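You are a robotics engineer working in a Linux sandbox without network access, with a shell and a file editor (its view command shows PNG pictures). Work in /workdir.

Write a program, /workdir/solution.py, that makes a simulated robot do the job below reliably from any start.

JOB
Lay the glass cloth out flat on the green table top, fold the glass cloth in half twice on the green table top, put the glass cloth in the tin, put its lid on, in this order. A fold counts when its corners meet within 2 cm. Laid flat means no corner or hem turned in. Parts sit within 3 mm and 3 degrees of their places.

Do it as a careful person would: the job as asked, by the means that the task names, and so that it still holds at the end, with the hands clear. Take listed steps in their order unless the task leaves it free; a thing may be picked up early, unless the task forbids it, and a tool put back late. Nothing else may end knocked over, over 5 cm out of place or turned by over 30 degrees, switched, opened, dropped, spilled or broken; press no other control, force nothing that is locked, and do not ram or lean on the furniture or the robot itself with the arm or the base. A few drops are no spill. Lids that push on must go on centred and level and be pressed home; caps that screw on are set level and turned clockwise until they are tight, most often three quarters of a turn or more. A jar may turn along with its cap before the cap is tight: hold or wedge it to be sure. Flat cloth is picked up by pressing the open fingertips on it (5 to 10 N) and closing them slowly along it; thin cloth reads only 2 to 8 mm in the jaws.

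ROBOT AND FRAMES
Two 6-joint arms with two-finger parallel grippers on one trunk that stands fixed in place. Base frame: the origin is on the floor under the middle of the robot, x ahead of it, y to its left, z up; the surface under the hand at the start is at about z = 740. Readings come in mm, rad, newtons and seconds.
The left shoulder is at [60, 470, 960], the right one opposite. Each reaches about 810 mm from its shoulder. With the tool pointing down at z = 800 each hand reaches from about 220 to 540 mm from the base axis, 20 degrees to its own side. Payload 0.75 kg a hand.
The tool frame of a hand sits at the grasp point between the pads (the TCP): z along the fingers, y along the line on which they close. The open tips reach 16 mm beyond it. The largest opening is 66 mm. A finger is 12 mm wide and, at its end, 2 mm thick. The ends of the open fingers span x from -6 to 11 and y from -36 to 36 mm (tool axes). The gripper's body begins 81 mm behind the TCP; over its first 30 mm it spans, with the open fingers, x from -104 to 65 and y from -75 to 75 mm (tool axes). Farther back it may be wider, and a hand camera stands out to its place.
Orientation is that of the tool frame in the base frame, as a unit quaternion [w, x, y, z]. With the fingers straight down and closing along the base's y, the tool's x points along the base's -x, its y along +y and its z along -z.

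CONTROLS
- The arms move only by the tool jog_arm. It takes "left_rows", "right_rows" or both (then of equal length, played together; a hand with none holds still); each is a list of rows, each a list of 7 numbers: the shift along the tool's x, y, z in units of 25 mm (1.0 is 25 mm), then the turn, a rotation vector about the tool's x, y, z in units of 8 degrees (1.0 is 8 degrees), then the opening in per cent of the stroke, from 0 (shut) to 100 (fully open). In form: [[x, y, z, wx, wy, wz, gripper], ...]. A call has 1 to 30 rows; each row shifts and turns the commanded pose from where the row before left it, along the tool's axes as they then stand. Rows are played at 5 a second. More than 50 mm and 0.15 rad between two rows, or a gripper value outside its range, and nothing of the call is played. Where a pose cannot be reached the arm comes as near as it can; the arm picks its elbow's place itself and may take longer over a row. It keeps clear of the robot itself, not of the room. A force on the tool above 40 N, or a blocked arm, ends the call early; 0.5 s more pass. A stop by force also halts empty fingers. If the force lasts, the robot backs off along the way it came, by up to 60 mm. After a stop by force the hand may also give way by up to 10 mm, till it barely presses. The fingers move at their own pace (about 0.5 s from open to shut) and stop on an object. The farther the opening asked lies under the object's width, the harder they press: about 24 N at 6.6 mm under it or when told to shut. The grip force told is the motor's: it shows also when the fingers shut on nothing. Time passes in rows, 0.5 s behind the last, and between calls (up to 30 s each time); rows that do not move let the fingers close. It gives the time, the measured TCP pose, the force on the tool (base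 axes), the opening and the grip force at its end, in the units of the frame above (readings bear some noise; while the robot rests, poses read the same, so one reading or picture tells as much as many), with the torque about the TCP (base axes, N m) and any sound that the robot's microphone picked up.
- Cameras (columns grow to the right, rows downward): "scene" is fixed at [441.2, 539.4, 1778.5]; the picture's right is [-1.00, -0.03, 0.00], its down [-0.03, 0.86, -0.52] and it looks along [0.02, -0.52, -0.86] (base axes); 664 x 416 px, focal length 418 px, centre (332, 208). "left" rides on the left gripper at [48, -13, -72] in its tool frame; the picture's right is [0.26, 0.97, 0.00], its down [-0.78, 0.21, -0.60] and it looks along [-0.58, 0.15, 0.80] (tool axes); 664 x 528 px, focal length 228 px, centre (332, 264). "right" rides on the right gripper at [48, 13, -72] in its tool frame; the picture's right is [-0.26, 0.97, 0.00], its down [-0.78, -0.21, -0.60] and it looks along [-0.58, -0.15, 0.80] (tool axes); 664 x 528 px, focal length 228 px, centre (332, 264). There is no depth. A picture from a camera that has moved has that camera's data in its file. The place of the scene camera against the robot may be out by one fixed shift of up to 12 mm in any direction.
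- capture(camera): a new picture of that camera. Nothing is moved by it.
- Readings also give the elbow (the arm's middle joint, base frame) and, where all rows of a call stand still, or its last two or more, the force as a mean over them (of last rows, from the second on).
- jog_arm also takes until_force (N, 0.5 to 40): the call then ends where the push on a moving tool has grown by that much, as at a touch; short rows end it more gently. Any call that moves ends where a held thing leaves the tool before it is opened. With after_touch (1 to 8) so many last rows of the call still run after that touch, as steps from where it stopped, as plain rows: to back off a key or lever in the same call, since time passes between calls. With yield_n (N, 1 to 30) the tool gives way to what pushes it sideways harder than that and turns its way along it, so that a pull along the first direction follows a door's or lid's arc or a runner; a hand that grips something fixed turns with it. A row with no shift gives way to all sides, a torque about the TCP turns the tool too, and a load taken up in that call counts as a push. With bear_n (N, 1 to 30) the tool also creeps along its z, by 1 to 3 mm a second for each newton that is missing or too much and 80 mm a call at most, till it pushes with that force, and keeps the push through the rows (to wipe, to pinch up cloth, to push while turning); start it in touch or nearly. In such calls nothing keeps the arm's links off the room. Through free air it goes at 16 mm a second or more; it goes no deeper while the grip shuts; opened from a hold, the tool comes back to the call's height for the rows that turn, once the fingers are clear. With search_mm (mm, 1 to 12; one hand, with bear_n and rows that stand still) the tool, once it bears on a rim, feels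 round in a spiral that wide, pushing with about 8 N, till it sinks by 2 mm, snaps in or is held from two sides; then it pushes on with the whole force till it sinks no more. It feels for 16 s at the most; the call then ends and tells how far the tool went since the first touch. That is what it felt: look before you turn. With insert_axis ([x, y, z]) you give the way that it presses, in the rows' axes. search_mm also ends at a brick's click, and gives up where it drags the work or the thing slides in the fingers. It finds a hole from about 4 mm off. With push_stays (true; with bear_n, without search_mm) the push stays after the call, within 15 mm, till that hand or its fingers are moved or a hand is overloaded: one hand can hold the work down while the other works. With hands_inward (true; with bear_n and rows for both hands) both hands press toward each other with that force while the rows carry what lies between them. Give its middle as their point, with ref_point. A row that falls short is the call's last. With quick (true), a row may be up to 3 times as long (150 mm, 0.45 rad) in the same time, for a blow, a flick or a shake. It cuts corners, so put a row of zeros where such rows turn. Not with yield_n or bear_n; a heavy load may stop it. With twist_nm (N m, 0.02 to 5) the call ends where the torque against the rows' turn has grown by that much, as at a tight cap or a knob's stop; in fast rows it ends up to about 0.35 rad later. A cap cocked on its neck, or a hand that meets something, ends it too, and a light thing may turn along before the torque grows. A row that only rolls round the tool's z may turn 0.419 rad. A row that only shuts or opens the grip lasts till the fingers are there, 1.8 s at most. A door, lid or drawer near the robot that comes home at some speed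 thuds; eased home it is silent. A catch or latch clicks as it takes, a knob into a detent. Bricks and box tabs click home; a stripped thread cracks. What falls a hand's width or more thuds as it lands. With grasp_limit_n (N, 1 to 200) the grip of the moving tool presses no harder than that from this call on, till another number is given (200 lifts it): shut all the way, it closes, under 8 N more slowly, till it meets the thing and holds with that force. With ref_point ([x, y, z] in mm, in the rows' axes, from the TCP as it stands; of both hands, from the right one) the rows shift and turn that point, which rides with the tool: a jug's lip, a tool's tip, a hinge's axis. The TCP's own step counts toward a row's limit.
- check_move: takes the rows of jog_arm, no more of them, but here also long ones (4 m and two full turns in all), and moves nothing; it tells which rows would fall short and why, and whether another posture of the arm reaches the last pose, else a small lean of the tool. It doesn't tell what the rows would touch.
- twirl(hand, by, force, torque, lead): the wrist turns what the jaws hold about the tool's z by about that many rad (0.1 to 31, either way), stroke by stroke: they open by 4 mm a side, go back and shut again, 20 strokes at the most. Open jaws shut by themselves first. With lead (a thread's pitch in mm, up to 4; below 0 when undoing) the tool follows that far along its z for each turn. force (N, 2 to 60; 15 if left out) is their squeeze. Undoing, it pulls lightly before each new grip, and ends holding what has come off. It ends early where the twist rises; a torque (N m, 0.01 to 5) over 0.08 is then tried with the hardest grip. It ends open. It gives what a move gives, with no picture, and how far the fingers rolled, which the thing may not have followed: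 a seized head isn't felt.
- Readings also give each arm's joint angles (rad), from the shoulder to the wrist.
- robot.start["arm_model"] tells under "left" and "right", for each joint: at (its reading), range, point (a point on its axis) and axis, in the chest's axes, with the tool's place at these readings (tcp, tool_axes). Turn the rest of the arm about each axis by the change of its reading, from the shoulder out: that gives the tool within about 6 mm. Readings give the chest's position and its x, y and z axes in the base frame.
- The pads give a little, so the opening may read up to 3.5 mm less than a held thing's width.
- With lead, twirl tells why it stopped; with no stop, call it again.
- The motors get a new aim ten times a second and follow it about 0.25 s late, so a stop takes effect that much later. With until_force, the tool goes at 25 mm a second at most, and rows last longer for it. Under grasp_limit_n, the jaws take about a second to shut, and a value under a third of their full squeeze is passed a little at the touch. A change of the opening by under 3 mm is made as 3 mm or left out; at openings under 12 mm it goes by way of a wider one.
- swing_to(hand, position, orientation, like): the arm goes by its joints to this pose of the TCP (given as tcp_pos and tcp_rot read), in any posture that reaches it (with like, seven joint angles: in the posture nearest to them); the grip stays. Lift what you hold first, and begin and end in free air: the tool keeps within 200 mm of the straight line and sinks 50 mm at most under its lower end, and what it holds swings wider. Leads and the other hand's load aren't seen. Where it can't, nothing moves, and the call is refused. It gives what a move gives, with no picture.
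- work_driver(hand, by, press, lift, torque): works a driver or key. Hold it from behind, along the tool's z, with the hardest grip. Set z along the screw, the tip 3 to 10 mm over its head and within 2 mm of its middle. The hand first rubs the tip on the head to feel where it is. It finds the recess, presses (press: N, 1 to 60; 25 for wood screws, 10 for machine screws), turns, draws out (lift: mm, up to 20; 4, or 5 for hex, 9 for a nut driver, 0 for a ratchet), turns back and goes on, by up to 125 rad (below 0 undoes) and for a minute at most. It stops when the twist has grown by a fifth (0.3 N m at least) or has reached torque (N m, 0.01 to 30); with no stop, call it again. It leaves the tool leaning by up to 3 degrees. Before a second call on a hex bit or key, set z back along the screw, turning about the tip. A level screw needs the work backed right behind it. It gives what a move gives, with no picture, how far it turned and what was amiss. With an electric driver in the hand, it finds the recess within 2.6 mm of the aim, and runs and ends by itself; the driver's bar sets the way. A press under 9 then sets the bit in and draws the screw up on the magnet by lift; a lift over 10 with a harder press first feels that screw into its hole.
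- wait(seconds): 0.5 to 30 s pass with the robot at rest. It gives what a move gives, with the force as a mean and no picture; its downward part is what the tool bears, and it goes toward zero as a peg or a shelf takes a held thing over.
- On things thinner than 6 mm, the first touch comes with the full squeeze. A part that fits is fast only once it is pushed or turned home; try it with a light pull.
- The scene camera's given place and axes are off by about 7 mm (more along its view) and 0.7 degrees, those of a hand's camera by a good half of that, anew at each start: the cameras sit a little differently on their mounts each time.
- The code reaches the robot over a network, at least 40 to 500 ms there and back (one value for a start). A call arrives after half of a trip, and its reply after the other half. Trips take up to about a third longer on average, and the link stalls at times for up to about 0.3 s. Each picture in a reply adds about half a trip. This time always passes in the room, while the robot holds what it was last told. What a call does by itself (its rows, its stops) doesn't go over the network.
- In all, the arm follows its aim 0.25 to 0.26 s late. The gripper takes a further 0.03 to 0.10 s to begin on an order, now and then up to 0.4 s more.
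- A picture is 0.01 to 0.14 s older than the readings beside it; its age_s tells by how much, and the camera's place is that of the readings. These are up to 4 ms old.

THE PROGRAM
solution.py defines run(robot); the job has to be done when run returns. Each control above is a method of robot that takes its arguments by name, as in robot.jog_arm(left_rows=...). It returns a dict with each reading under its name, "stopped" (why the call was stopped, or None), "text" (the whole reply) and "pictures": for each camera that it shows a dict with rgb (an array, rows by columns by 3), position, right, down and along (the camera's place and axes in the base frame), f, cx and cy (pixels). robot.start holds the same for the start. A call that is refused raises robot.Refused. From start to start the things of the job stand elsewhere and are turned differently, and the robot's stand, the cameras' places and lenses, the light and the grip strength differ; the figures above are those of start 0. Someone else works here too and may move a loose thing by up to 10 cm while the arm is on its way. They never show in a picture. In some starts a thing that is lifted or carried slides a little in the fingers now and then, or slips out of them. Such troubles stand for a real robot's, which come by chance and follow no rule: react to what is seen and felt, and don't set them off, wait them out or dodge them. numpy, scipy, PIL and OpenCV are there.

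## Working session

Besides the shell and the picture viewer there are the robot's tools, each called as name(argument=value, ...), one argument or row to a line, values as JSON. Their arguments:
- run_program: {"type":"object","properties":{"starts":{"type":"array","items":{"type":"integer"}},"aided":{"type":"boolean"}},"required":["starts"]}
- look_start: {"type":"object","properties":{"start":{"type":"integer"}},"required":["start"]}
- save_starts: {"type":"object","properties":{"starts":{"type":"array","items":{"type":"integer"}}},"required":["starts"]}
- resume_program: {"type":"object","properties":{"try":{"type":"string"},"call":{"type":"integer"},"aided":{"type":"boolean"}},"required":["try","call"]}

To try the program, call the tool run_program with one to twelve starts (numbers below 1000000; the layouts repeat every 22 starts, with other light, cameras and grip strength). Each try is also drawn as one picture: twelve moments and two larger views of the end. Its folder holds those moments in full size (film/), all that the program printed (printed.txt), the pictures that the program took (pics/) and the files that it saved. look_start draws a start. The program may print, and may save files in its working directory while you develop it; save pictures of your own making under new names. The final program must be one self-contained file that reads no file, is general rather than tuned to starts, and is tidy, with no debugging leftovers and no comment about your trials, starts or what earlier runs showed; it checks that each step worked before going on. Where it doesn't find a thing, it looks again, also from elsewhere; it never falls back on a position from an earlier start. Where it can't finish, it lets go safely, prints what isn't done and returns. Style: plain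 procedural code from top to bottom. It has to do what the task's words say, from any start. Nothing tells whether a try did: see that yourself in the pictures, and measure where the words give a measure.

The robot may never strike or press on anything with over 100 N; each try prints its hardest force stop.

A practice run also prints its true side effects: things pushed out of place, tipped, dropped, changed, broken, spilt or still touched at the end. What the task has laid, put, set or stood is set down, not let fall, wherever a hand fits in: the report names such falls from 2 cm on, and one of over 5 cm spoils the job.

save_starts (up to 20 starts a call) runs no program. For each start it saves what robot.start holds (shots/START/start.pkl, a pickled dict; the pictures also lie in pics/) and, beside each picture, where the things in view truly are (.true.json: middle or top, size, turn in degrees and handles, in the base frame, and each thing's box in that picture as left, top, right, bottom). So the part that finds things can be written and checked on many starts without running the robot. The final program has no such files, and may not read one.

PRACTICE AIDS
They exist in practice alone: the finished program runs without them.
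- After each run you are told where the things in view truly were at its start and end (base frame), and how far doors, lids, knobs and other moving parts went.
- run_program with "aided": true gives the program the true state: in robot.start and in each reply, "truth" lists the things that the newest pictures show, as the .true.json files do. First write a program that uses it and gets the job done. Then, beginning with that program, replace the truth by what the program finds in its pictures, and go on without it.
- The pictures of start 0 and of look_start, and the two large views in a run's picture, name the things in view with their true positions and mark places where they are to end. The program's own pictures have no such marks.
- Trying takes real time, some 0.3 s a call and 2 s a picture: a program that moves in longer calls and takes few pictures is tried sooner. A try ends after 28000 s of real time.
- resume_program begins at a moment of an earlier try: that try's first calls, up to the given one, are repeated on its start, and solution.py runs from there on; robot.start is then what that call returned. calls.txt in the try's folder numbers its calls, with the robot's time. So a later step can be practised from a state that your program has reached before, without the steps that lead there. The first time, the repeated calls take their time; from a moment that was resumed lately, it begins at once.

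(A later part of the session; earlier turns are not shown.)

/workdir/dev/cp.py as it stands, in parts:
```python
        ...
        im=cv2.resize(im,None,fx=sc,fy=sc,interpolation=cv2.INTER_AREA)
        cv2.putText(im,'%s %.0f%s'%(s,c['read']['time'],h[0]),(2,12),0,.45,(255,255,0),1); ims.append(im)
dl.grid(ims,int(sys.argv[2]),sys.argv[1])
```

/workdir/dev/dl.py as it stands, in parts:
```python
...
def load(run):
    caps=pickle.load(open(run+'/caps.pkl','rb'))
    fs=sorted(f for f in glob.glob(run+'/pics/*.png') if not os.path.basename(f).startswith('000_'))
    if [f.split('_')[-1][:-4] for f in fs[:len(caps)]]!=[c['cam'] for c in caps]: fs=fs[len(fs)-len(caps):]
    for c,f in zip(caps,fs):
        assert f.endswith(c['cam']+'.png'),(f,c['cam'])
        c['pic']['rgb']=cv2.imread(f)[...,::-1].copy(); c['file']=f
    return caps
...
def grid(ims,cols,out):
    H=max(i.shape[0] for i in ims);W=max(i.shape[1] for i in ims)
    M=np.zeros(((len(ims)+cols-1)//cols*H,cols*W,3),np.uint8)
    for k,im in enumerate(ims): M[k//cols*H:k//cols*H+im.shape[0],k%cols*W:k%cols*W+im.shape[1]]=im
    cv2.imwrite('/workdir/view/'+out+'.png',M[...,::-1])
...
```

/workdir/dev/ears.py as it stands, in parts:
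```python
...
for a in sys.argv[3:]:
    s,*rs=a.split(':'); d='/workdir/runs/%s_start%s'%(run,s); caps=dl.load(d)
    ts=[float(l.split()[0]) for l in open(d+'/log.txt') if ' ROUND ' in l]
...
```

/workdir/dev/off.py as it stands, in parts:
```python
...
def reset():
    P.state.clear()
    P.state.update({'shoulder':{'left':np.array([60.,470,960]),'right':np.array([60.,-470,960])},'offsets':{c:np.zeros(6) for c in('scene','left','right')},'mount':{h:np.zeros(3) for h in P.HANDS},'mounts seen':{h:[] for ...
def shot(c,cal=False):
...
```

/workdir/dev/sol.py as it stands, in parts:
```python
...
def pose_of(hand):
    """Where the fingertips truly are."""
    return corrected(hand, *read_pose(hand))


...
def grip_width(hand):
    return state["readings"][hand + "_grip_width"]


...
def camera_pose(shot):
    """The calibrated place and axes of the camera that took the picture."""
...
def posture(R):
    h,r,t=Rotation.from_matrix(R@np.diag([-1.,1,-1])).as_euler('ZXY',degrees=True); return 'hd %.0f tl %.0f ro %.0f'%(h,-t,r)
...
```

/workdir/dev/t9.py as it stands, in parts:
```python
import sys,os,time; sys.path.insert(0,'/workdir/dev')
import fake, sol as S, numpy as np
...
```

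View /workdir/view/a.png

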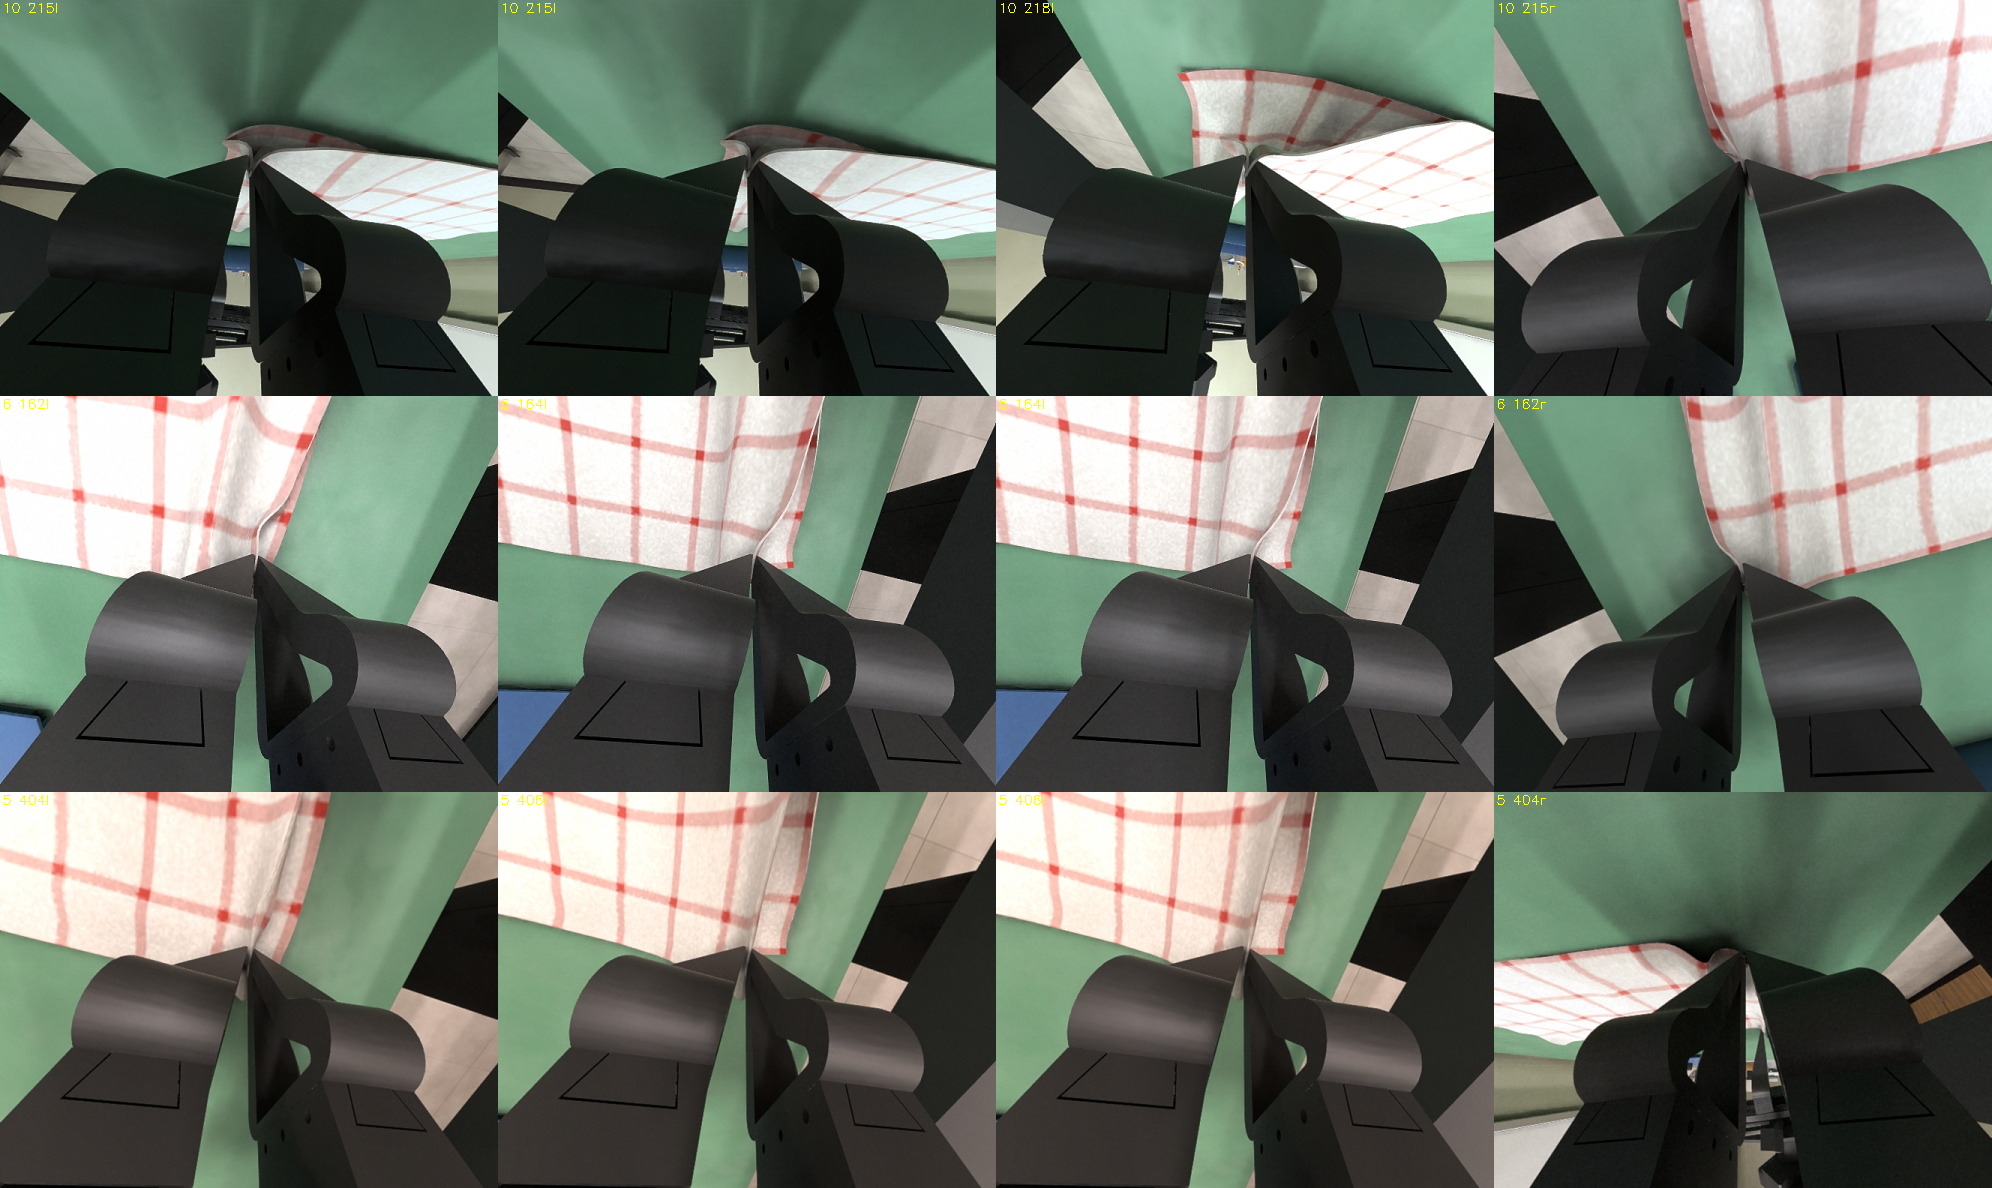

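```bash
cd /workdir; cat dev/dl.py | head -50; cat > dev/cz.py <<'E'
# cz.py out cols run:start:time+cam ... crop about the fingertips, enlarged
import sys; sys.path.insert(0,'/workdir/dev')
import dl,cv2,numpy as np
ims=[]
for a in sys.argv[3:]:
    run,s,*ts=a.split(':'); caps=dl.load('/workdir/runs/%s_start%s'%(run,s))
    for t in ts:
        h={'l':'left','r':'right','s':'scene'}[t[-1]]
        c=[c for c in caps if c['cam']==h and c['read']['time']>=float(t[:-1])-.06][0]; im=c['pic']['rgb']
        im=cv2.resize(im[140:280,230:440],None,fx=2.3,fy=2.3,interpolation=cv2.INTER_CUBIC)
        im=(255*(im/255.)**.7).astype(np.uint8)
        cv2.putText(im,'%s %.0f%s'%(s,c['read']['time'],h[0]),(2,12),0,.45,(255,255,0),1); ims.append(im)
dl.grid(ims,int(sys.argv[2]),sys.argv[1])
E
python3 dev/cz.py a 4 043:10:203l:215l 043:6:155l:162l 043:5:395l:404l 043:13:297l:303l 043:0:213l:238l 043:2:333l:349l 043:7:222l:231l 043:3:227l:233l
```

```text
import pickle,glob,cv2,numpy as np,json,os
from scipy.spatial.transform import Rotation as Rot
def load(run):
    caps=pickle.load(open(run+'/caps.pkl','rb'))
    fs=sorted(f for f in glob.glob(run+'/pics/*.png') if not os.path.basename(f).startswith('000_'))
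    if [f.split('_')[-1][:-4] for f in fs[:len(caps)]]!=[c['cam'] for c in caps]: fs=fs[len(fs)-len(caps):]
    for c,f in zip(caps,fs):
        assert f.endswith(c['cam']+'.png'),(f,c['cam'])
        c['pic']['rgb']=cv2.imread(f)[...,::-1].copy(); c['file']=f
    return caps
def camR(p): return np.array([p['right'],p['down'],p['along']]).T
def proj(p,X):
    q=(np.atleast_2d(X)-p['position'])@camR(p); return q[:,:2]/q[:,2:]*p['f']+[p['cx'],p['cy']]
def thing(c,name):
    for t in c['truth']:
        if t['name']==name and 'centre' in t: return t
def grid(ims,cols,out):
    H=max(i.shape[0] for i in ims);W=max(i.shape[1] for i in ims)
    M=np.zeros(((len(ims)+cols-1)//cols*H,cols*W,3),np.uint8)
    for k,im in enumerate(ims): M[k//cols*H:k//cols*H+im.shape[0],k%cols*W:k%cols*W+im.shape[1]]=im
    cv2.imwrite('/workdir/view/'+out+'.png',M[...,::-1])
def rough_cloth(rgb):
    f=cv2.GaussianBlur(rgb.astype(np.float32),(0,0),0.8)+4
    L=np.log(f); g=L[...,1]-(L[...,0]+L[...,2])/2; b=L[...,2]-L[...,0]
    gm=np.median(g[g>0.18]); v=np.median(f[...,1][g>0.18])
    return ((g<gm*.5)&(b<0.3)&(f.max(2)>0.5*v)).astype(np.uint8)
```

View /workdir/view/a.png

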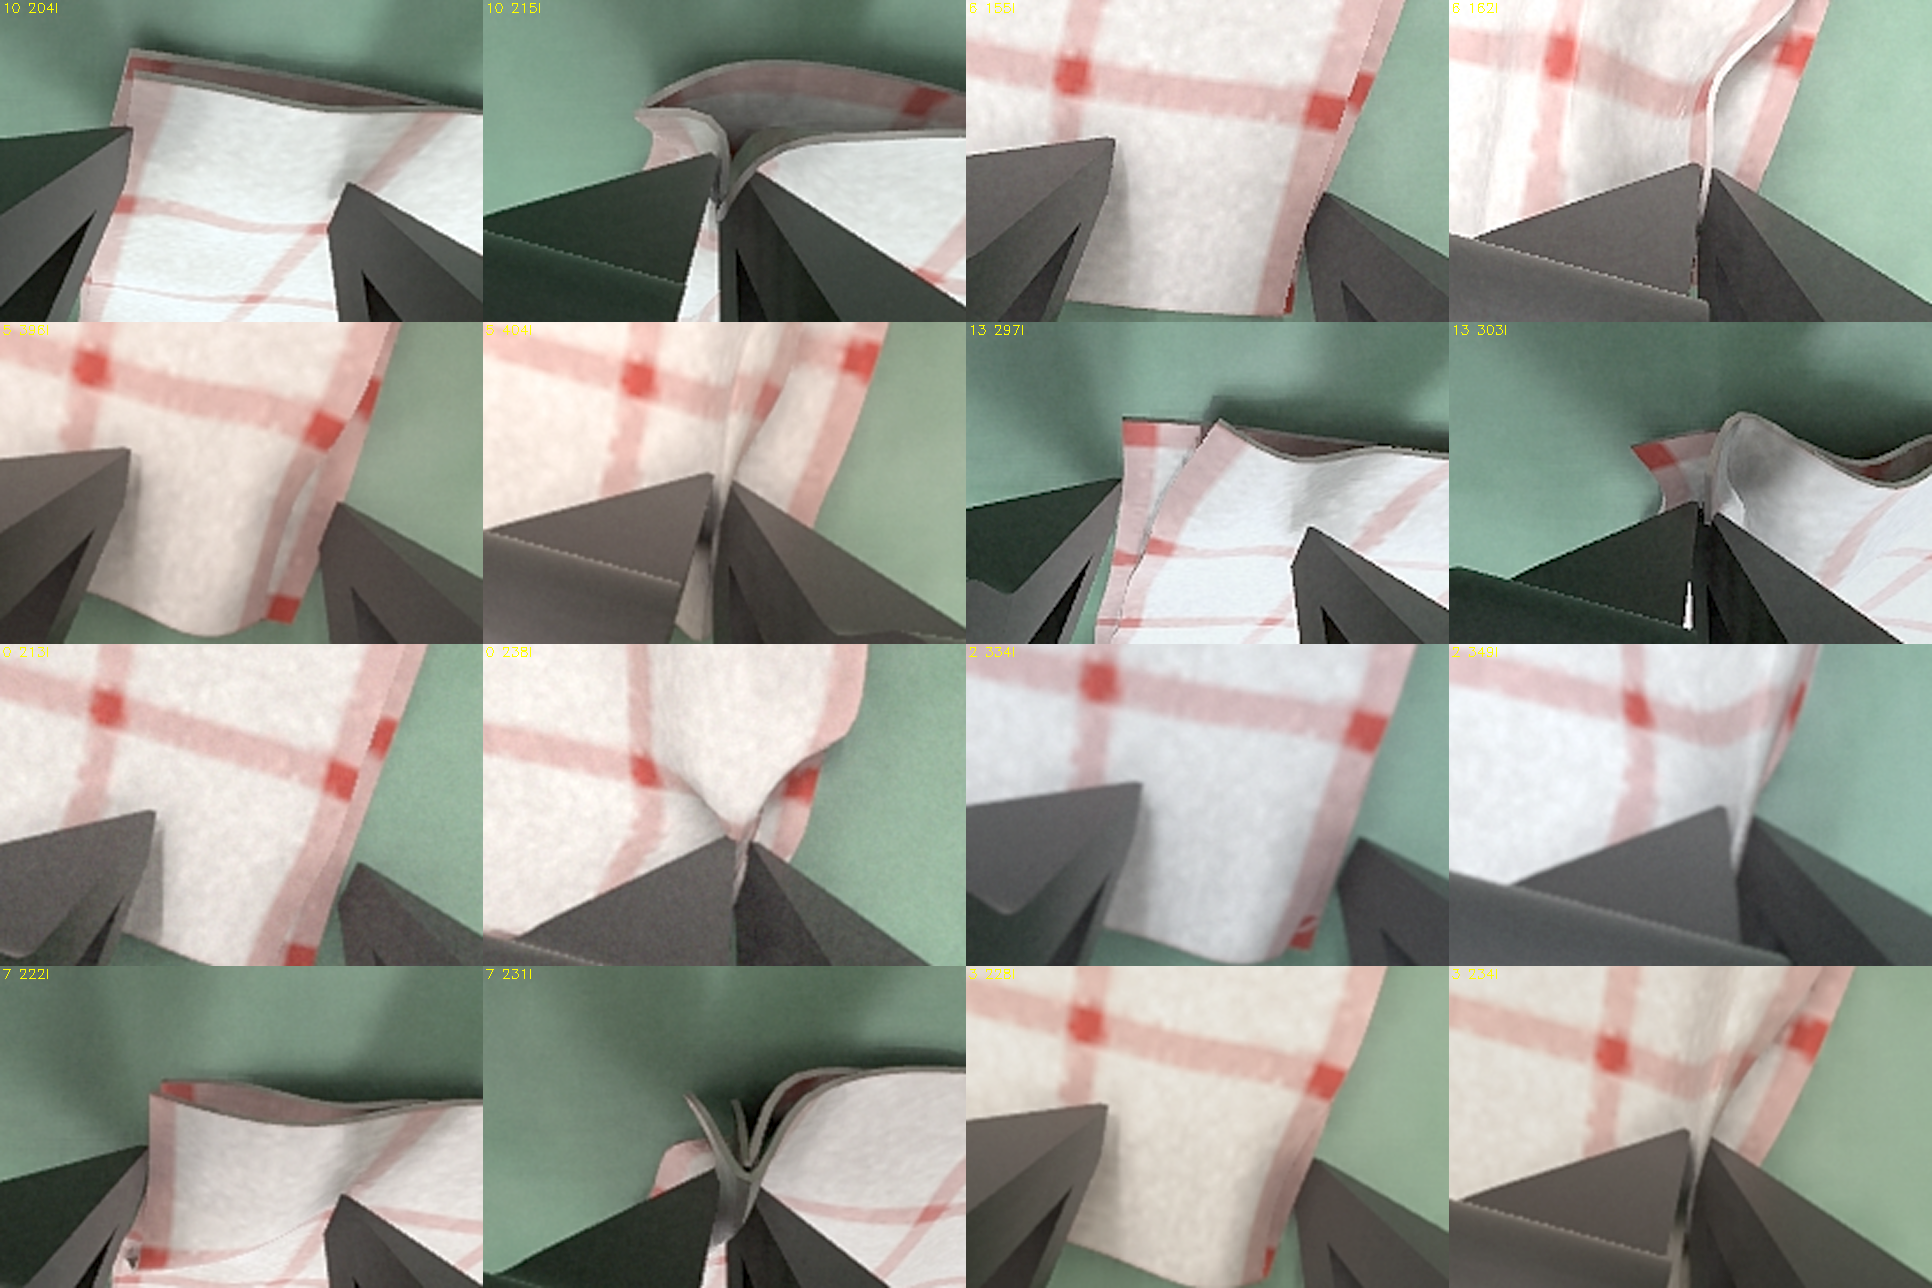

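```bash
cd /workdir; cat dev/dbg.py | head -90; cat dev/off.py | head -40
```

```text
# ---- debugging only
import pickle as _pk, time as _tm, os as _os
_D={'caps':[],'t0':_tm.time(),'truth':{},'log':None}
def _fmt(x):
    if isinstance(x,np.ndarray): return '['+' '.join(_fmt(v) for v in x)+']'
    if isinstance(x,(float,np.floating)): return '%.1f'%x if abs(x)>=3 else '%.2f'%x
    if isinstance(x,(list,tuple)): return '('+' '.join(_fmt(v) for v in x)+')'
    if isinstance(x,dict): return ' '.join('%s=%s'%(k,_fmt(v)) for k,v in x.items())
    return str(x)
def note(*a):
    if _D['log'] is None: _D['log']=open(_os.environ.get('DLOG','log.txt'),'a')
    _D['log'].write('%5.1f '%state.get('readings',{}).get('time',0)+' '.join(_fmt(x) for x in a)+'\n'); _D['log'].flush()
def posture(R):
    h,r,t=Rotation.from_matrix(R@np.diag([-1.,1,-1])).as_euler('ZXY',degrees=True); return 'hd %.0f tl %.0f ro %.0f'%(h,-t,r)
def trace(hands):
    r=state['readings']; _D['calls']=_D.get('calls',0)+1
    for h in hands:
        p,R=pose_of(h); a=aim_of(h)[0]
        note('  .',h[0],p,'lag',p-a,posture(R),'F',np.array(r[h+'_force']),'g',r[h+'_grip_width'],'w%.0f'%(_tm.time()-_D['t0']))
def record(camera,reply):
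    for t in reply.get('truth') or []:
        if 'centre' in t: _D['truth'][t['name']]=t
    _D['caps'].append(dict(cam=camera,truth=reply.get('truth'),read={k:v for k,v in state['readings'].items() if k not in('pictures','text','truth','arm_model')},pic={k:v for k,v in reply['pictures'][camera].items() if k!='rgb'},
       cal=dict(offsets={k:v.copy() for k,v in state['offsets'].items()},mount=dict(state['mount']),tin=state.get('tin'),top=state.get('top'))))
    _pk.dump(_D['caps'],open('caps.pkl','wb'))
def true_cloth(tag,fresh=False):
    if fresh: record('scene',state['robot'].capture(camera='scene'))
    c=_D['truth'].get('glass cloth')
    if c: note('TRUE',tag,'open',c['lies_open'],'top',c['top_z'],np.array(c['own_corners']).astype(int).tolist())
    return c and np.array(c['own_corners'])
def true_thing(name):
    t=_D['truth'].get(name)
    if t: note('TRUE',name,t['centre'],t['yaw'],'tilt',t['tilt'])
def draw(tag,view,marks=(),lines=()):
    im=view['rgb'].copy(); im[~view['known']]//=2
    def px(p): return tuple(int(round(v)) for v in ((np.array(p[:2])-view['origin'])/view['cell']))
    if view.get('outline') is not None:
        for p in view['outline']: 
            u=px(p)
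            if 0<=u[1]<im.shape[0] and 0<=u[0]<im.shape[1]: im[u[1],u[0]]=(255,255,0)
    for m in marks: cv2.circle(im,px(m),3,(255,0,255),1)
    for a,b in lines: cv2.line(im,px(a),px(b),(0,0,255),1)
    c=_D['truth'].get('glass cloth')
    im=cv2.resize(im,(330,330),interpolation=cv2.INTER_AREA if im.shape[0]>330 else cv2.INTER_LINEAR); k=330/view['rgb'].shape[0]
    im=np.ascontiguousarray(im.transpose(1,0,2)[::-1,::-1])
    if c:
        for i,p in enumerate(c['own_corners']):
            u=px(p); u=(int(330-u[1]*k),int(330-u[0]*k)); cv2.drawMarker(im,u,(0,0,0),cv2.MARKER_CROSS,7); cv2.putText(im,str(i),(u[0]+3,u[1]-3),0,.4,(0,0,0))
    _D['n']=_D.get('n',0)+1
    cv2.imwrite('%s%03d_%s.png'%(_os.environ.get('DPRE','d'),_D['n'],tag),im[...,::-1])
def dump_state(tag):
    d={k:v for k,v in state.items() if k not in('robot','sightings','readings','pressed')}
    d['sightings']=[dict(s,views=[({k:v for k,v in sh.items() if k not in('rgb','smooth','green','blue','white','red')},e) for sh,e in s['views']]) for s in state['sightings']]
    _pk.dump(d,open('state_%s.pkl'%tag,'wb')); note('STATE',tag)
def start_no():
    return int(_os.getcwd().split('start')[-1].split('_')[0])
def resume(robot,path):
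    state.clear(); state.update(_pk.load(open(path,'rb'))); state.update(robot=robot,readings=robot.start,adrift=set(HANDS)); state['pinched']={}
    if not state.get('sightings'): state['sightings']=[]; globals()['calibrate']=lambda:None
    state['aim']={h:read_pose(h) for h in HANDS}
    state['opening']={h:(0. if grip_width(h)<14 else min(100.,grip_width(h)/.65)) for h in HANDS}
def variant(name):
    for k in range(999):
        try: _os.makedirs('/workdir/cnt/%s_%d'%(name,k)); note('VARIANT',k); return k
        except FileExistsError: pass
def closeup(tag,hand,place,half=70):
    draw(tag,table_view([snap(hand)],np.array(place[:2],float),half,0.5))
def pairs(tag):
    c=true_cloth(tag,True); d=sorted(round(float(np.linalg.norm(c[i]-c[j]))) for i in range(4) for j in range(i))
    note('PAIRS',tag,d[:2] if d[2]>100 and d[1]<100 else d)
_D['limit']=1e9
def out_of_time():
    if state['readings']['time']>_D['limit']: raise Unfinished('debug time limit')
# offline helpers
import os,sys,glob,pickle
os.environ['DLOG']='/tmp/dlog.txt'; os.environ['DPRE']='/tmp/dd/d'
os.system('rm -rf /tmp/dd /tmp/dlog.txt; mkdir -p /tmp/dd')
sys.path.insert(0,'/workdir/dev')
import numpy as np, cv2, dl
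import sol as P
np.set_printoptions(suppress=True,linewidth=200,precision=1)
def reset():
    P.state.clear()
    P.state.update({'shoulder':{'left':np.array([60.,470,960]),'right':np.array([60.,-470,960])},'offsets':{c:np.zeros(6) for c in('scene','left','right')},'mount':{h:np.zeros(3) for h in P.HANDS},'mounts seen':{h:[] for h in P.HANDS},'table colour':{},'sightings':[],'adrift':set()})
def shot(c,cal=False):
    P.state['readings']=c['read']
    s=P.prepare(c['cam'],c['pic'])
    if cal:
        P.state['offsets']=c['cal']['offsets']; P.state['mount']=dict(c['cal']['mount'])
        for k in('tin','top'):
            if c['cal'].get(k) is not None: P.state[k]=c['cal'][k]
    for t in c['truth'] or []:
        if 'centre' in t: P._D['truth'][t['name']]=t
    return s
def sheet(out,cols=6,sc=1.,pat='/tmp/dd/d*.png'):
    ims=[cv2.imread(f) for f in sorted(glob.glob(pat))]
    dl.grid([cv2.resize(i,None,fx=sc,fy=sc,interpolation=cv2.INTER_AREA)[...,::-1] for i in ims],cols,out)
```

```bash
cd /workdir; cat dev/parts/p2.py dev/parts/p3.py
```

```text
# ---------------------------------------------------------------- pictures

def colour_classes(shot):
    """Sort the pixels into green table, blue tinware and white or red cloth."""
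    smooth = cv2.GaussianBlur(shot["rgb"].astype(np.float32), (0, 0), 0.7)
    log = np.log(smooth + 6)
    green = log[..., 1] - (log[..., 0] + log[..., 2]) / 2
    blue = log[..., 2] - log[..., 0]
    table = (green > 0.14) & (smooth[..., 1] > 70)
    if shot["camera"] not in state["table colour"] or table.mean() > 0.2:
        state["table colour"][shot["camera"]] = [
            np.median(channel[table]) for channel in (green, blue, smooth[..., 1])]
    green0, blue0, light = state["table colour"][shot["camera"]]
    shot["smooth"], shot["light"] = smooth, light
    shot["green"] = (green > green0 - 0.11) & (smooth[..., 1] > 0.2 * light)
    shot["blue"] = ~shot["green"] & (blue > blue0 + 0.14) & (smooth[..., 2] > 0.12 * light)
    shot["white"] = ~shot["green"] & (blue < blue0 + 0.06) & (smooth.max(axis=2) > 0.55 * light)
    red = log[..., 0] - log[..., 1]
    shot["red"] = np.clip(red - np.median(red[shot["white"]]) if shot["white"].any() else red, 0, 0.5)


def prepare(camera, picture):
    shot = {"camera": camera, "rgb": picture["rgb"], "f": picture["f"],
            "centre": np.array([picture["cx"], picture["cy"]], float),
            "position": np.array(picture["position"], float),
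            "axes": np.array([picture[k] for k in ("right", "down", "along")], float).T}
    colour_classes(shot)
    if camera in HANDS:
        shot["tcp"], shot["tool"] = read_pose(camera)
        shot["lines"] = joint_lines(camera, shot["tcp"], shot["tool"])
        if grip_width(camera) > 60:
            measure_mount(shot)
    return shot


def snap(camera):
    reply = state["robot"].capture(camera=camera)
    record(camera, reply)  #D
    return prepare(camera, reply["pictures"][camera])


def camera_pose(shot):
    """The calibrated place and axes of the camera that took the picture."""
    camera = shot["camera"]
    offsets = state["offsets"][camera]
    if camera == "scene":
        turn = cv2.Rodrigues(np.radians(offsets[3:]))[0]
        return shot["position"] + offsets[:3], turn @ shot["axes"]
    turn, shift = misalignment(shot["lines"], offsets)
    position = shot["position"] + shot["tool"] @ state["mount"][camera]
    return turn @ position + shift, turn @ shot["axes"]


def project(shot, points, camera=None):
    position, axes = camera or camera_pose(shot)
    seen = (points - position) @ axes
    return seen[..., :2] / np.maximum(seen[..., 2:], 1.0) * shot["f"] + shot["centre"]


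def on_plane(shot, pixels, z):
    """Where the rays through these pixels meet the level plane at height z."""
    position, axes = camera_pose(shot)
    flat = (np.atleast_2d(pixels) - shot["centre"]) / shot["f"]
    rays = np.c_[flat, np.ones(len(flat))] @ axes.T
    return position[:2] + rays[:, :2] * (z - position[2]) / np.minimum(rays[:, 2:], -0.05)


def measure_mount(shot):
    """Learn how the camera sits on its hand from the open fingertips in the picture."""
    hand = shot["camera"]
    half = grip_width(hand) / 2 + 0.5
    tips = shot["tcp"] + np.array([[8.6, half, 16.7], [8.6, -half, 16.7]]) @ shot["tool"].T

    def seen_with(mount):
        return project(shot, tips, (shot["position"] + shot["tool"] @ mount, shot["axes"]))

    nominal, found = seen_with(np.zeros(3)), []
    for pixel, opposite in zip(nominal, nominal[::-1]):
        left, top = (pixel - 32).astype(int)
        window = shot["smooth"][top:top + 65, left:left + 65].max(axis=2)
        dark, bright = np.percentile(window, [6, 65])
        if dark > 0.6 * bright:
            return
        rows, cols = np.nonzero(largest_blob(window < (dark + bright) / 2))
        end = np.argmax(0.6 * np.sign(opposite[0] - pixel[0]) * cols - rows)
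        if min(cols[end], rows[end], 64 - cols[end]) < 3:
            return
        found.append([left + cols[end] + 0.5, top + rows[end] + 0.5])
    fit = least_squares(lambda mount: (seen_with(mount) - found).ravel(), np.zeros(3))
    if np.abs(fit.fun).max() < 2 and np.linalg.norm(fit.x) < 14:
        state["mounts seen"][hand].append(fit.x)
        state["mount"][hand] = np.median(state["mounts seen"][hand], axis=0)


def largest_blob(mask):
    count, labels, stats, _ = cv2.connectedComponentsWithStats(mask.astype(np.uint8))
    return labels == 1 + np.argmax(stats[1:, 4]) if count > 1 else mask


def outlines(mask):
    found, _ = cv2.findContours(mask.astype(np.uint8), cv2.RETR_EXTERNAL, cv2.CHAIN_APPROX_NONE)
    return sorted((c[:, 0] for c in found), key=cv2.contourArea, reverse=True)


def viewpoint(hand, target, standoff, heading=None, low=0):
    """A pose from which the hand's camera sees the target clear of the fingers."""
    headings = [azimuth(hand, target)] if heading is None else [heading, azimuth(hand, target)]
    for heading in headings:
        for tilt in range(low, 66, 3):
            axes = tool_axes(heading, tilt)
            lens = target - standoff * axes @ unit([-0.085, 0.0, 1.0])
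            tip = lens + axes @ (TIP - [48.0, 0.0, -72.0])
            if within_reach(hand, tip, axes):
                return tip, axes, STROKE
    raise Unfinished("a place is too far off to look at")


# ---------------------------------------------------------------- tin and lid

def solid(kind, place, lift=0.0):
    """Corners of the tin or of the lid's plate, standing at place (x, y, yaw)."""
    if kind == "tin":
        quarter, levels = [(TIN_HALF - 4.5, TIN_HALF), (TIN_HALF, TIN_HALF - 4.5)], (TABLE, TIN_RIM)
    else:
        quarter, levels = [(LID_HALF, LID_HALF)], (LID_PLATE - 2, LID_PLATE + 0.5)
    corners = np.array([[sx * x, sy * y, z + lift] for x, y in quarter
                        for sx in (1, -1) for sy in (1, -1) for z in levels])
    return corners @ about_z(place[2]).T + at(place, 0)


def hull_distance(corners, pixels):
    """Signed distance of each pixel from the convex outline of the corners."""
    hull = corners[cv2.convexHull(corners.astype(np.float32), returnPoints=False)[:, 0]]
    sides = np.roll(hull, -1, axis=0) - hull
    normals = np.c_[sides[:, 1], -sides[:, 0]] / np.linalg.norm(sides, axis=1)[:, None]
    return (pixels @ normals.T - (normals * hull).sum(axis=1)).max(axis=1)


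def blue_edge(shot, outline):
    """The parts of a blue blob's outline that border on the table, to a fraction of a pixel."""
    along = np.roll(outline, -4, axis=0) - np.roll(outline, 4, axis=0)
    normals = np.c_[-along[:, 1], along[:, 0]] / (np.linalg.norm(along, axis=1)[:, None] + 1e-9)
    probes = outline[:, None] + np.arange(-3, 4.1, 0.5)[:, None] * normals[:, None]
    rows, cols = probes[..., 1], probes[..., 0]
    blueness = shot["smooth"][..., 2] - shot["smooth"][..., 1]
    profile = map_coordinates(blueness, [rows, cols], order=1, mode="nearest")
    inner, outer = profile[:, :2].mean(axis=1), profile[:, -2:].mean(axis=1)
    on_table = map_coordinates(shot["green"].astype(np.uint8), [rows[:, -1], cols[:, -1]], order=0)
    share = np.clip((profile - outer[:, None]) / (inner - outer + 1e-6)[:, None], 0, 1)
    edge = outline + (share.sum(axis=1) * 0.5 - 3.25)[:, None] * normals + 0.5
    return edge[(on_table > 0) & (inner - outer > 15)]


def blue_blobs(shot):
    """The outlines of all blue things in the picture, and their edges against the table."""
    blobs = [c for c in outlines(shot["blue"]) if cv2.contourArea(c) > 150]
    return blobs, np.vstack([np.zeros((0, 2))] + [blue_edge(shot, c) for c in blobs])


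def shows_knob(shot, place):
    """Whether there is something dark where the knob of a lid at this place would be."""
    def brightness(radius, heights):
        probes = np.array([at(place[:2] + radius * direction(angle), z)
                           for angle in range(0, 360, 30) for z in heights])
        return map_coordinates(shot["smooth"][..., 2], project(shot, probes).T[::-1] - 0.5, order=1)

    note("knob", shot["camera"], place, np.percentile(brightness(6, (756, 764, 772)), 30) / np.median(brightness(45, [751])))  #D
    return np.percentile(brightness(6, (756, 764, 772)), 30) < 0.8 * np.median(brightness(45, [751]))


def find(shot, kind, near=None, lift=0.0):
    """Fit the tin or the lid, raised by lift, to the picture. Returns (place, edge pixels) or None."""
    top = lift + (TIN_RIM if kind == "tin" else LID_PLATE)
    blobs, edges = blue_blobs(shot)
    best = None
    for blob in blobs[:4]:
        spread = on_plane(shot, blob, top).astype(np.float32)
        middle, size, yaw = cv2.minAreaRect(spread)
        starts = [np.array([*middle, yaw])] if 120 < max(size) < 400 else []
        if near is not None and np.median(square_distance(spread, near)) < 170:
            starts.append(np.array(near, float))
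        for place in starts:
            for reach in (190, 165):
                edge = edges[square_distance(on_plane(shot, edges, top), place) < reach]
                if len(edge) < 60:
                    break
                edge = edge[::len(edge) // 150 + 1]
                fit = least_squares(lambda p: hull_distance(project(shot, solid(kind, p, lift)), edge),
                                    place, loss="soft_l1", f_scale=0.5)
                place = fit.x
            else:
                scale = np.linalg.norm(camera_pose(shot)[0] - at(place, top)) / shot["f"]
                misfit = np.percentile(np.abs(fit.fun), 70) * scale
                local = (on_plane(shot, edge, top) - place[:2]) @ about_z(place[2])[:2, :2]
                sure = 0.1 < np.mean(np.abs(local[:, 0]) > np.abs(local[:, 1])) < 0.9
                if near is None:
                    likely = shows_knob(shot, place) == (kind == "lid")
                else:
                    likely = np.linalg.norm(place[:2] - near[:2]) < 150
                if sure and likely and misfit < 18 and (best is None or misfit < best[0]):
                    best = (misfit, place, edge[np.abs(fit.fun) * scale < 3 * misfit + 3])
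    note("find", shot["camera"], kind, best and best[:2], best and len(best[2]))  #D
    return best and best[1:]


def calibrate():
    """Fit the scene camera's pose and the joints' offsets to all sightings of tin and lid.

    A sighting is a thing at rest with its edges in pictures from several cameras.
    """
    sightings, cameras = state["sightings"], ("scene",) + HANDS
    spread = np.array([7, 7, 8, 0.45, 0.45, 0.45] + [1.5, 0.6, 0.6, 3.5, 2.5, 4.0] * 2)
    working = {}
    for hand in HANDS:
        tcp = at(state["shoulder"][hand][:2] + 500 * direction(-SIDE[hand] * 40), TABLE + 20)
        working[hand] = tcp, joint_lines(hand, tcp, tool_axes(0))

    def misfits(values):
        state["offsets"].update(zip(cameras, values[:18].reshape(3, 6)))
        terms = [0.3 * values[:18] / spread]
        for hand, (tcp, lines) in working.items():
            turn, shift = misalignment(lines, state["offsets"][hand])
            terms.append(0.3 * (turn @ tcp + shift - tcp) / 4.0)
        for sighting, place in zip(sightings, values[18:].reshape(-1, 3)):
            sighting["place"] = place
            for shot, edge in sighting["views"]:
                error = hull_distance(project(shot, solid(sighting["kind"], place)), edge)
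                terms.append(error / (1 + error ** 2) ** 0.25 * np.sqrt(25 / len(edge)))
        return np.concatenate(terms)

    first = np.concatenate([state["offsets"][c] for c in cameras] + [s["place"] for s in sightings])
    fit = least_squares(misfits, first, max_nfev=25)
    misfits(fit.x)
    note("calibrated", state["offsets"], state["mount"], [s["place"] for s in sightings], fit.cost)  #D


def find_table(shot):
    """The green top's extent: least and greatest x and y."""
    green = cv2.morphologyEx(shot["green"].astype(np.uint8), cv2.MORPH_OPEN, np.ones((5, 5)))
    rim = on_plane(shot, outlines(green)[0] + 0.5, TABLE)
    return np.percentile(rim, [3, 97], axis=0)


# ---------------------------------------------------------------- seeing the cloth

def table_view(shots, centre, half, cell, z=TABLE + 2):
    """A plan of the table about centre, each cell from the picture that sees it best.

    It holds the cloth's outline in steps of 1 mm, counter-clockwise, for each point
    of it whether bare table is seen beside it, and how red the cloth is in each cell.
    """
    steps = np.arange(-half, half + cell / 2, cell)
    grid = np.dstack(np.meshgrid(centre[0] + steps, centre[1] + steps, [z]))
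    best, share, red = np.zeros((3,) + grid.shape[:2])
    picture = np.zeros(grid.shape, np.uint8)  #D
    for shot in shots:
        pixels = (project(shot, grid) - 0.5).astype(np.float32)
        tinware = cv2.morphologyEx(shot["blue"].astype(np.uint8), cv2.MORPH_OPEN, np.ones((7, 7)))
        masks = shot["white"], shot["green"] | (tinware > 0)
        known = cv2.morphologyEx((masks[0] | masks[1]).astype(np.uint8), cv2.MORPH_OPEN, np.ones((3, 3)))
        white, green = (cv2.remap((mask * known).astype(np.float32), pixels, None, cv2.INTER_LINEAR)
                        for mask in masks)
        ray = camera_pose(shot)[0] - grid
        merit = (white + green > 0.8) * ray[..., 2] ** 2 / np.linalg.norm(ray, axis=2) ** 3
        picture[(merit > best) | (best == 0)] = cv2.remap(shot["rgb"], pixels, None, cv2.INTER_LINEAR)[(merit > best) | (best == 0)]  #D
        share = np.where(merit > best, white / (white + green + 1e-6), share)
        red = np.where(merit > best, cv2.remap(shot["red"], pixels, None, cv2.INTER_LINEAR), red)
        best = np.maximum(best, merit)
    on_top = np.all((grid[..., :2] > state["top"][0] + 4) & (grid[..., :2] < state["top"][1] + 3), axis=2)
    view = {"origin": grid[0, 0, :2], "cell": cell, "known": (best > 0) & on_top, "outline": None}
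    view["rgb"] = picture  #D
    cloth = (view["known"] & (share > 0.5)).astype(np.uint8)
    bare = (view["known"] & (share <= 0.5)).astype(np.uint8)
    view["cloth"], view["red"] = cloth.astype(float), cloth * red
    size = 2 * int(1 + 4 / cell) + 1
    cloth = cv2.morphologyEx(cloth, cv2.MORPH_CLOSE, np.ones((size, size))) & (1 - bare)
    blobs = outlines(cloth)
    if not blobs or cv2.contourArea(blobs[0]) * cell ** 2 < 400:
        return view
    ring = blobs[0][::-1]
    seen = cv2.dilate(bare, np.ones((size + 4, size + 4)))[ring[:, 1], ring[:, 0]]
    ring = gaussian_filter1d(view["origin"] + cell * ring, 0.8, axis=0, mode="wrap")
    arc = np.r_[0, np.cumsum(np.linalg.norm(np.diff(ring, axis=0), axis=1))]
    even = np.arange(0.0, arc[-1])
    view["outline"] = np.c_[np.interp(even, arc, ring[:, 0]), np.interp(even, arc, ring[:, 1])]
    view["seen"] = np.interp(even, arc, seen) > 0.5
    moments = cv2.moments(view["outline"].astype(np.float32))
    view["area"] = moments["m00"]
    view["centre"] = np.array([moments["m10"], moments["m01"]]) / moments["m00"]
    return view


def opening_angles(outline, span):
    """The inner angle at each point of an outline, between the points span mm either side."""
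    ahead = np.roll(outline, -span, axis=0) - outline
    behind = np.roll(outline, span, axis=0) - outline
    angles = (bearing(behind.T) - bearing(ahead.T)) % 360
    return angles, bearing(ahead.T) + angles / 2


def corners_of(view, widest=150):
    """The pointed places of the cloth's outline."""
    outline = view["outline"]
    if outline is None:
        return []
    fine, _ = opening_angles(outline, 14)
    middle, inward = opening_angles(outline, 30)
    coarse, _ = opening_angles(outline, 60)
    pointed = (fine + middle) / 2
    corners = []
    for index in np.argsort(pointed):
        if pointed[index] > widest:
            break
        around = np.arange(index - 22, index + 23) % len(outline)
        if pointed[index] <= pointed[around].min() and view["seen"][around[10:-10]].mean() > 0.8:
            corners.append({"place": outline[index], "inward": inward[index], "index": index,
                            "angles": np.array([fine[index], middle[index], coarse[index]])})
    return corners


def redness(view, starts, inward):
    """How red the cloth is, on average, along a line from each of the starts toward that bearing."""
    points = starts[:, None] + np.arange(6.0, 56.0)[:, None] * direction(inward)
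    cells = ((points - view["origin"]) / view["cell"]).T[::-1]
    red, cloth = (map_coordinates(view[key], cells, order=1).sum(axis=0) for key in ("red", "cloth"))
    return red / np.maximum(cloth, 20)


def rectangle(view, angle):
    """The corners of a rectangle of cloth whose far side lies toward about that bearing.

    They are the near left, near right, far right and far left one, each where two sides
    would meet. A corner tells how far the cloth falls short of it and how bent the side after it is.
    """
    outline = view["outline"]
    angle += wrapped(cv2.minAreaRect(outline.astype(np.float32))[2] - angle, 90)
    ends = [np.argmax(outline @ direction(angle + turn)) for turn in (135, 225, 315, 45)]
    lines, bends = [], []
    for first, last in zip(ends, np.roll(ends, -1)):
        side = np.roll(outline, -first, axis=0)[:(last - first) % len(outline)]
        if len(side) < 60:
            return None
        side = side[len(side) // 7:-(len(side) // 7)]
        normal = np.linalg.svd(side - side.mean(axis=0), full_matrices=False)[2][1]
        lines.append(np.r_[normal, side.mean(axis=0) @ normal])
        bends.append(np.abs(side @ normal - lines[-1][2]).max())
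    meeting = np.stack([np.roll(lines, 1, axis=0), lines], axis=1)
    if np.abs(np.linalg.det(meeting[..., :2])).min() < 0.7:
        return None
    places = np.linalg.solve(meeting[..., :2], meeting[..., 2:])[..., 0]
    ahead = np.roll(places, -1, axis=0) - places
    inward = unit(ahead) - np.roll(unit(ahead), 1, axis=0)
    return [{"place": place, "inward": bearing(way), "side": np.linalg.norm(side), "bend": bend,
             "missing": -cv2.pointPolygonTest(outline.astype(np.float32), place.tolist(), True)}
            for place, way, side, bend in zip(places, inward, ahead, bends)]
```

```bash
cd /workdir; cat > dev/roll.py <<'E'
# roll.py run:start:time+cam ... : believed fingertip heights and plane fit from the stripes
import sys; sys.path.insert(0,'/workdir/dev')
from off import *
from scipy.optimize import minimize
def analyse(c):
    reset(); s=shot(c,True); h=c['cam']
    tip,R=P.pose_of(h); w=P.grip_width(h)
    pos,ax=P.camera_pose(s)
    v,u=np.nonzero(cv2.erode(s['white'].astype(np.uint8),np.ones((5,5)))); k=slice(None,None,3); v,u=v[k],u[k]
    rays=np.c_[(u+.5-s['centre'][0])/s['f'],(v+.5-s['centre'][1])/s['f'],np.ones(len(u))]@ax.T
    p=pos[:2]+rays[:,:2]*(tip[2]-pos[2])/np.minimum(rays[:,2:],-.02)
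    d=np.linalg.norm(p-tip[:2],axis=1); ok=(d>15)&(d<150)&(rays[:,2]<-.1)
    rays=rays[ok]; red=s['red'][v,u][ok]; wt=np.linalg.norm(rays,axis=1)**0/np.abs(rays[:,2])**2; red=(red-np.average(red,weights=wt))*wt/wt.sum()
    def score(a):
        T=P.Rotation.from_rotvec(np.radians([a[0],a[1],a[2]])).as_matrix()
        o=T@(pos-tip); r=rays@T.T; q=o[:2]+r[:,:2]*(-o[2])/r[:,2:]
        return -(abs((red*np.exp(2j*np.pi*q[:,0]/43.5)).sum())+abs((red*np.exp(2j*np.pi*q[:,1]/43.5)).sum()))
    best=min((minimize(score,[a,b,c_],method='Nelder-Mead',options=dict(xatol=.05,fatol=1e-5,initial_simplex=np.array([a,b,c_])+np.r_[np.zeros((1,3)),2*np.eye(3)])) for a in(0,) for b in(-4,4) for c_ in(-6,0,6)),key=lambda r:r.fun)
    T=P.Rotation.from_rotvec(np.radians(best.x)).as_matrix()
    y=R[:,1]*np.sign(R[0,1]); yt=T@y
    return P.posture(R),'dip believed %.1f seen %.1f'%(np.degrees(np.arcsin(y[2])),np.degrees(np.arcsin(yt[2]))),best.x,round(best.fun,3),ok.sum(),np.round(c['read'][h+'_joint angles'],2)
for a in sys.argv[1:]:
    run,st,*ts=a.split(':'); caps=dl.load('/workdir/runs/%s_start%s'%(run,st))
    for t in ts:
        h={'l':'left','r':'right'}[t[-1]]
        c=[c for c in caps if c['cam']==h and c['read']['time']>=float(t[:-1])-.06][0]
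        print(st,t,*analyse(c))
E
python3 dev/roll.py 043:10:203l:203r 043:6:155l:155r 043:5:395l:395r 043:13:297l:297r 043:0:213l:213r 043:2:333l:333r 043:7:222l:222r 043:3:227l:227r 042:0:285l:285r 042:10:296l:296r
```

```text
10 203l hd -91 tl 30 ro 7 dip believed 6.5 seen 7.5 [-1.4 -1.   5. ] -0.026 7855 [ 0.9  0.6  0.   2.   1.1  0.2 -1.8]
10 203r hd -92 tl -16 ro 7 dip believed 6.8 seen 5.6 [-1.3  1.2  4.7] -0.042 31269 [1.1 0.6 0.  1.9 0.1 0.3 2.5]
6 155l hd 86 tl -18 ro -7 dip believed 6.9 seen 7.8 [ 0.2 -0.9  0.7] -0.049 35551 [0.9 0.6 0.  1.9 0.3 0.4 2.2]
6 155r hd -94 tl -20 ro 7 dip believed 6.5 seen 3.4 [7.1 3.  5.9] -0.047 33531 [1.  0.5 0.  2.  0.4 0.3 2.3]
5 395l hd 91 tl -17 ro -7 dip believed 6.7 seen 6.9 [-2.8 -0.3 -0.8] -0.046 34866 [1.  0.6 0.  1.9 0.2 0.4 2.4]
5 395r hd 90 tl 25 ro -6 dip believed 5.9 seen 5.4 [-0.6  0.6  1.4] -0.044 7258 [ 1.   0.5  0.   2.   0.6  0.2 -1.2]
13 297l hd -93 tl 30 ro 7 dip believed 7.4 seen 8.8 [-1.5 -1.4  1.8] -0.027 8521 [ 0.9  0.6  0.   2.   1.1  0.3 -1.8]
13 297r hd -95 tl -17 ro 7 dip believed 7.0 seen 8.3 [-5.  -1.   1.8] -0.041 34353 [1.  0.5 0.  1.9 0.2 0.3 2.6]
0 213l hd 87 tl -21 ro -7 dip believed 6.5 seen 8.8 [ 5.2 -2.3  5. ] -0.047 38974 [1.  0.6 0.  1.9 0.4 0.4 2.1]
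0 213r hd -93 tl -16 ro 7 dip believed 6.6 seen 7.8 [-5.9 -1.   1.9] -0.045 34234 [1.  0.5 0.  2.  0.1 0.4 2.6]
2 333l hd 86 tl -17 ro -7 dip believed 6.7 seen 7.7 [ 2.3 -1.   1. ] -0.042 37053 [1.  0.6 0.  1.9 0.2 0.4 2.3]
2 333r hd -93 tl -21 ro 7 dip believed 6.7 seen 7.7 [-6.4 -0.7  0.9] -0.046 33447 [1.  0.6 0.  2.  0.2 0.3 2.4]
7 222l hd -91 tl 29 ro 6 dip believed 6.2 seen 8.0 [-0.3 -1.8  1.5] -0.025 9908 [ 0.9  0.6  0.   2.   1.1  0.3 -1.7]
7 222r hd -91 tl -17 ro 6 dip believed 6.4 seen 5.6 [2.9 0.8 2.8] -0.043 33037 [1.  0.6 0.  1.9 0.2 0.4 2.6]
3 227l hd 88 tl -17 ro -6 dip believed 6.3 seen 6.4 [-2.7 -0.1  0.5] -0.04 35598 [1.  0.6 0.  1.9 0.3 0.4 2.2]
3 227r hd -93 tl -20 ro 7 dip believed 6.8 seen 9.1 [-7.2 -2.1  1.7] -0.04 31391 [1.  0.5 0.  2.  0.3 0.3 2.4]
0 285l hd 77 tl -1 ro -1 dip believed 1.2 seen -3.8 [ 5.5  5.1 27.1] -0.047 35483 [1.  0.8 0.  1.4 0.  0.9 2.3]
0 285r hd 84 tl 29 ro -1 dip believed 1.2 seen 0.5 [-9.5  0.4 15.3] -0.025 11420 [ 0.9  0.5  0.   2.1  1.2  0.3 -1.6]
10 296l hd 75 tl -21 ro -1 dip believed 0.8 seen 6.3 [ 1.1 -5.6 32.1] -0.042 33958 [0.8 0.7 0.  1.7 0.5 0.6 1.6]
10 296r hd 72 tl 25 ro -1 dip believed 0.8 seen -0.7 [-9.5  2.7 21.3] -0.032 13308 [ 1.1  0.6  0.   1.8  0.2  0.3 -0.5]
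```

```bash
cd /workdir
for s in 6 10; do grep -n -E "STATE|TRIAL" runs/043_start$s/log.txt | head -8; done; head -3 runs/043_start6/calls.txt; awk '$0 ~ / 14[01]\./' runs/043_start6/calls.txt | head; awk '$0 ~ / 18[67]\./' runs/043_start10/calls.txt | head; cat dev/x21.py | tail -15; cat dev/x19.py | tail -12
```

```text
42: 27.6 STATE r0
125: 83.9 STATE r1
175:120.6 STATE r2
204:141.1 STATE r3
212:141.1 TRIAL S up left
266:194.9 STATE r4
334:236.6 STATE r5
387:272.7 STATE r6
42: 29.4 STATE r0
75: 69.9 STATE r1
158:125.8 STATE r2
211:165.7 STATE r3
240:186.9 STATE r4
248:186.9 TRIAL S up left
327:258.1 STATE r5
434:326.2 STATE r6
1 2.9 s jog_arm
2 3.0 s capture
3 3.2 s capture
94 141.1 s jog_arm
95 141.2 s capture
96 141.4 s capture
97 141.6 s capture
98 141.8 s capture
117 186.9 s jog_arm
118 187.1 s capture
119 187.4 s capture
120 187.7 s capture
    else:
        move({h:(at(tips[h],TABLE+11),None,None) for h in HANDS},speed=60); set_grip(HANDS,50 if wide else 30)
        pairs('OPENED'); ends('opened',near)
        if rel=='sweep':
            move({h:(at(tips[h]+(60 if wide else 42)*out,TABLE+12),None,None) for h in HANDS},speed=60); draw_up(HANDS); pairs('SWEPT'); ends('swept',near)
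        else:
            move({h:(at(tips[h],TABLE+50),None,None) for h in HANDS},speed=100); set_grip(HANDS,14); pairs('UP'); ends('up',near); [snap(h) for h in HANDS]
            move({h:(at(tips[h],TABLE+24),None,None) for h in HANDS},speed=60,rest=3); press({h:tips[h][:2] for h in HANDS},TABLE+8)
            draw_up(HANDS); pairs('PRESSED'); ends('pressed',near)
    return True
PLANS=[('S',0,'press'),('S',0,'unpinch'),('G',0,'sweep'),('S',1,'press'),('S',0,'sweep'),('G',0,'press'),('S',1,'unpinch'),('S',0,'press'),('G',1,'sweep'),('S',0,'unpinch'),('S',1,'sweep'),('G',0,'sweep')]
STARTS=[0,1,2,3,4,5,7,9,10,13,6,18]
def run(robot):
    k=STARTS.index(start_no()); _D['limit']=620; _G['plan']=[PLANS[k],PLANS[(k+5)%12]]
    _run(robot)
_run=run
def run(robot):
    s=start_no(); _D['limit']=520
    k=[0,1,2,3,4,5,7,9,10,13,16,18].index(s)
    if k%2: PINCHES['strip']=(2,52.,0.,17.)
    LEAN[0]=25.*((k//2)%2)
    note('SETUP',PINCHES['strip'],LEAN)
    _run(robot)
```

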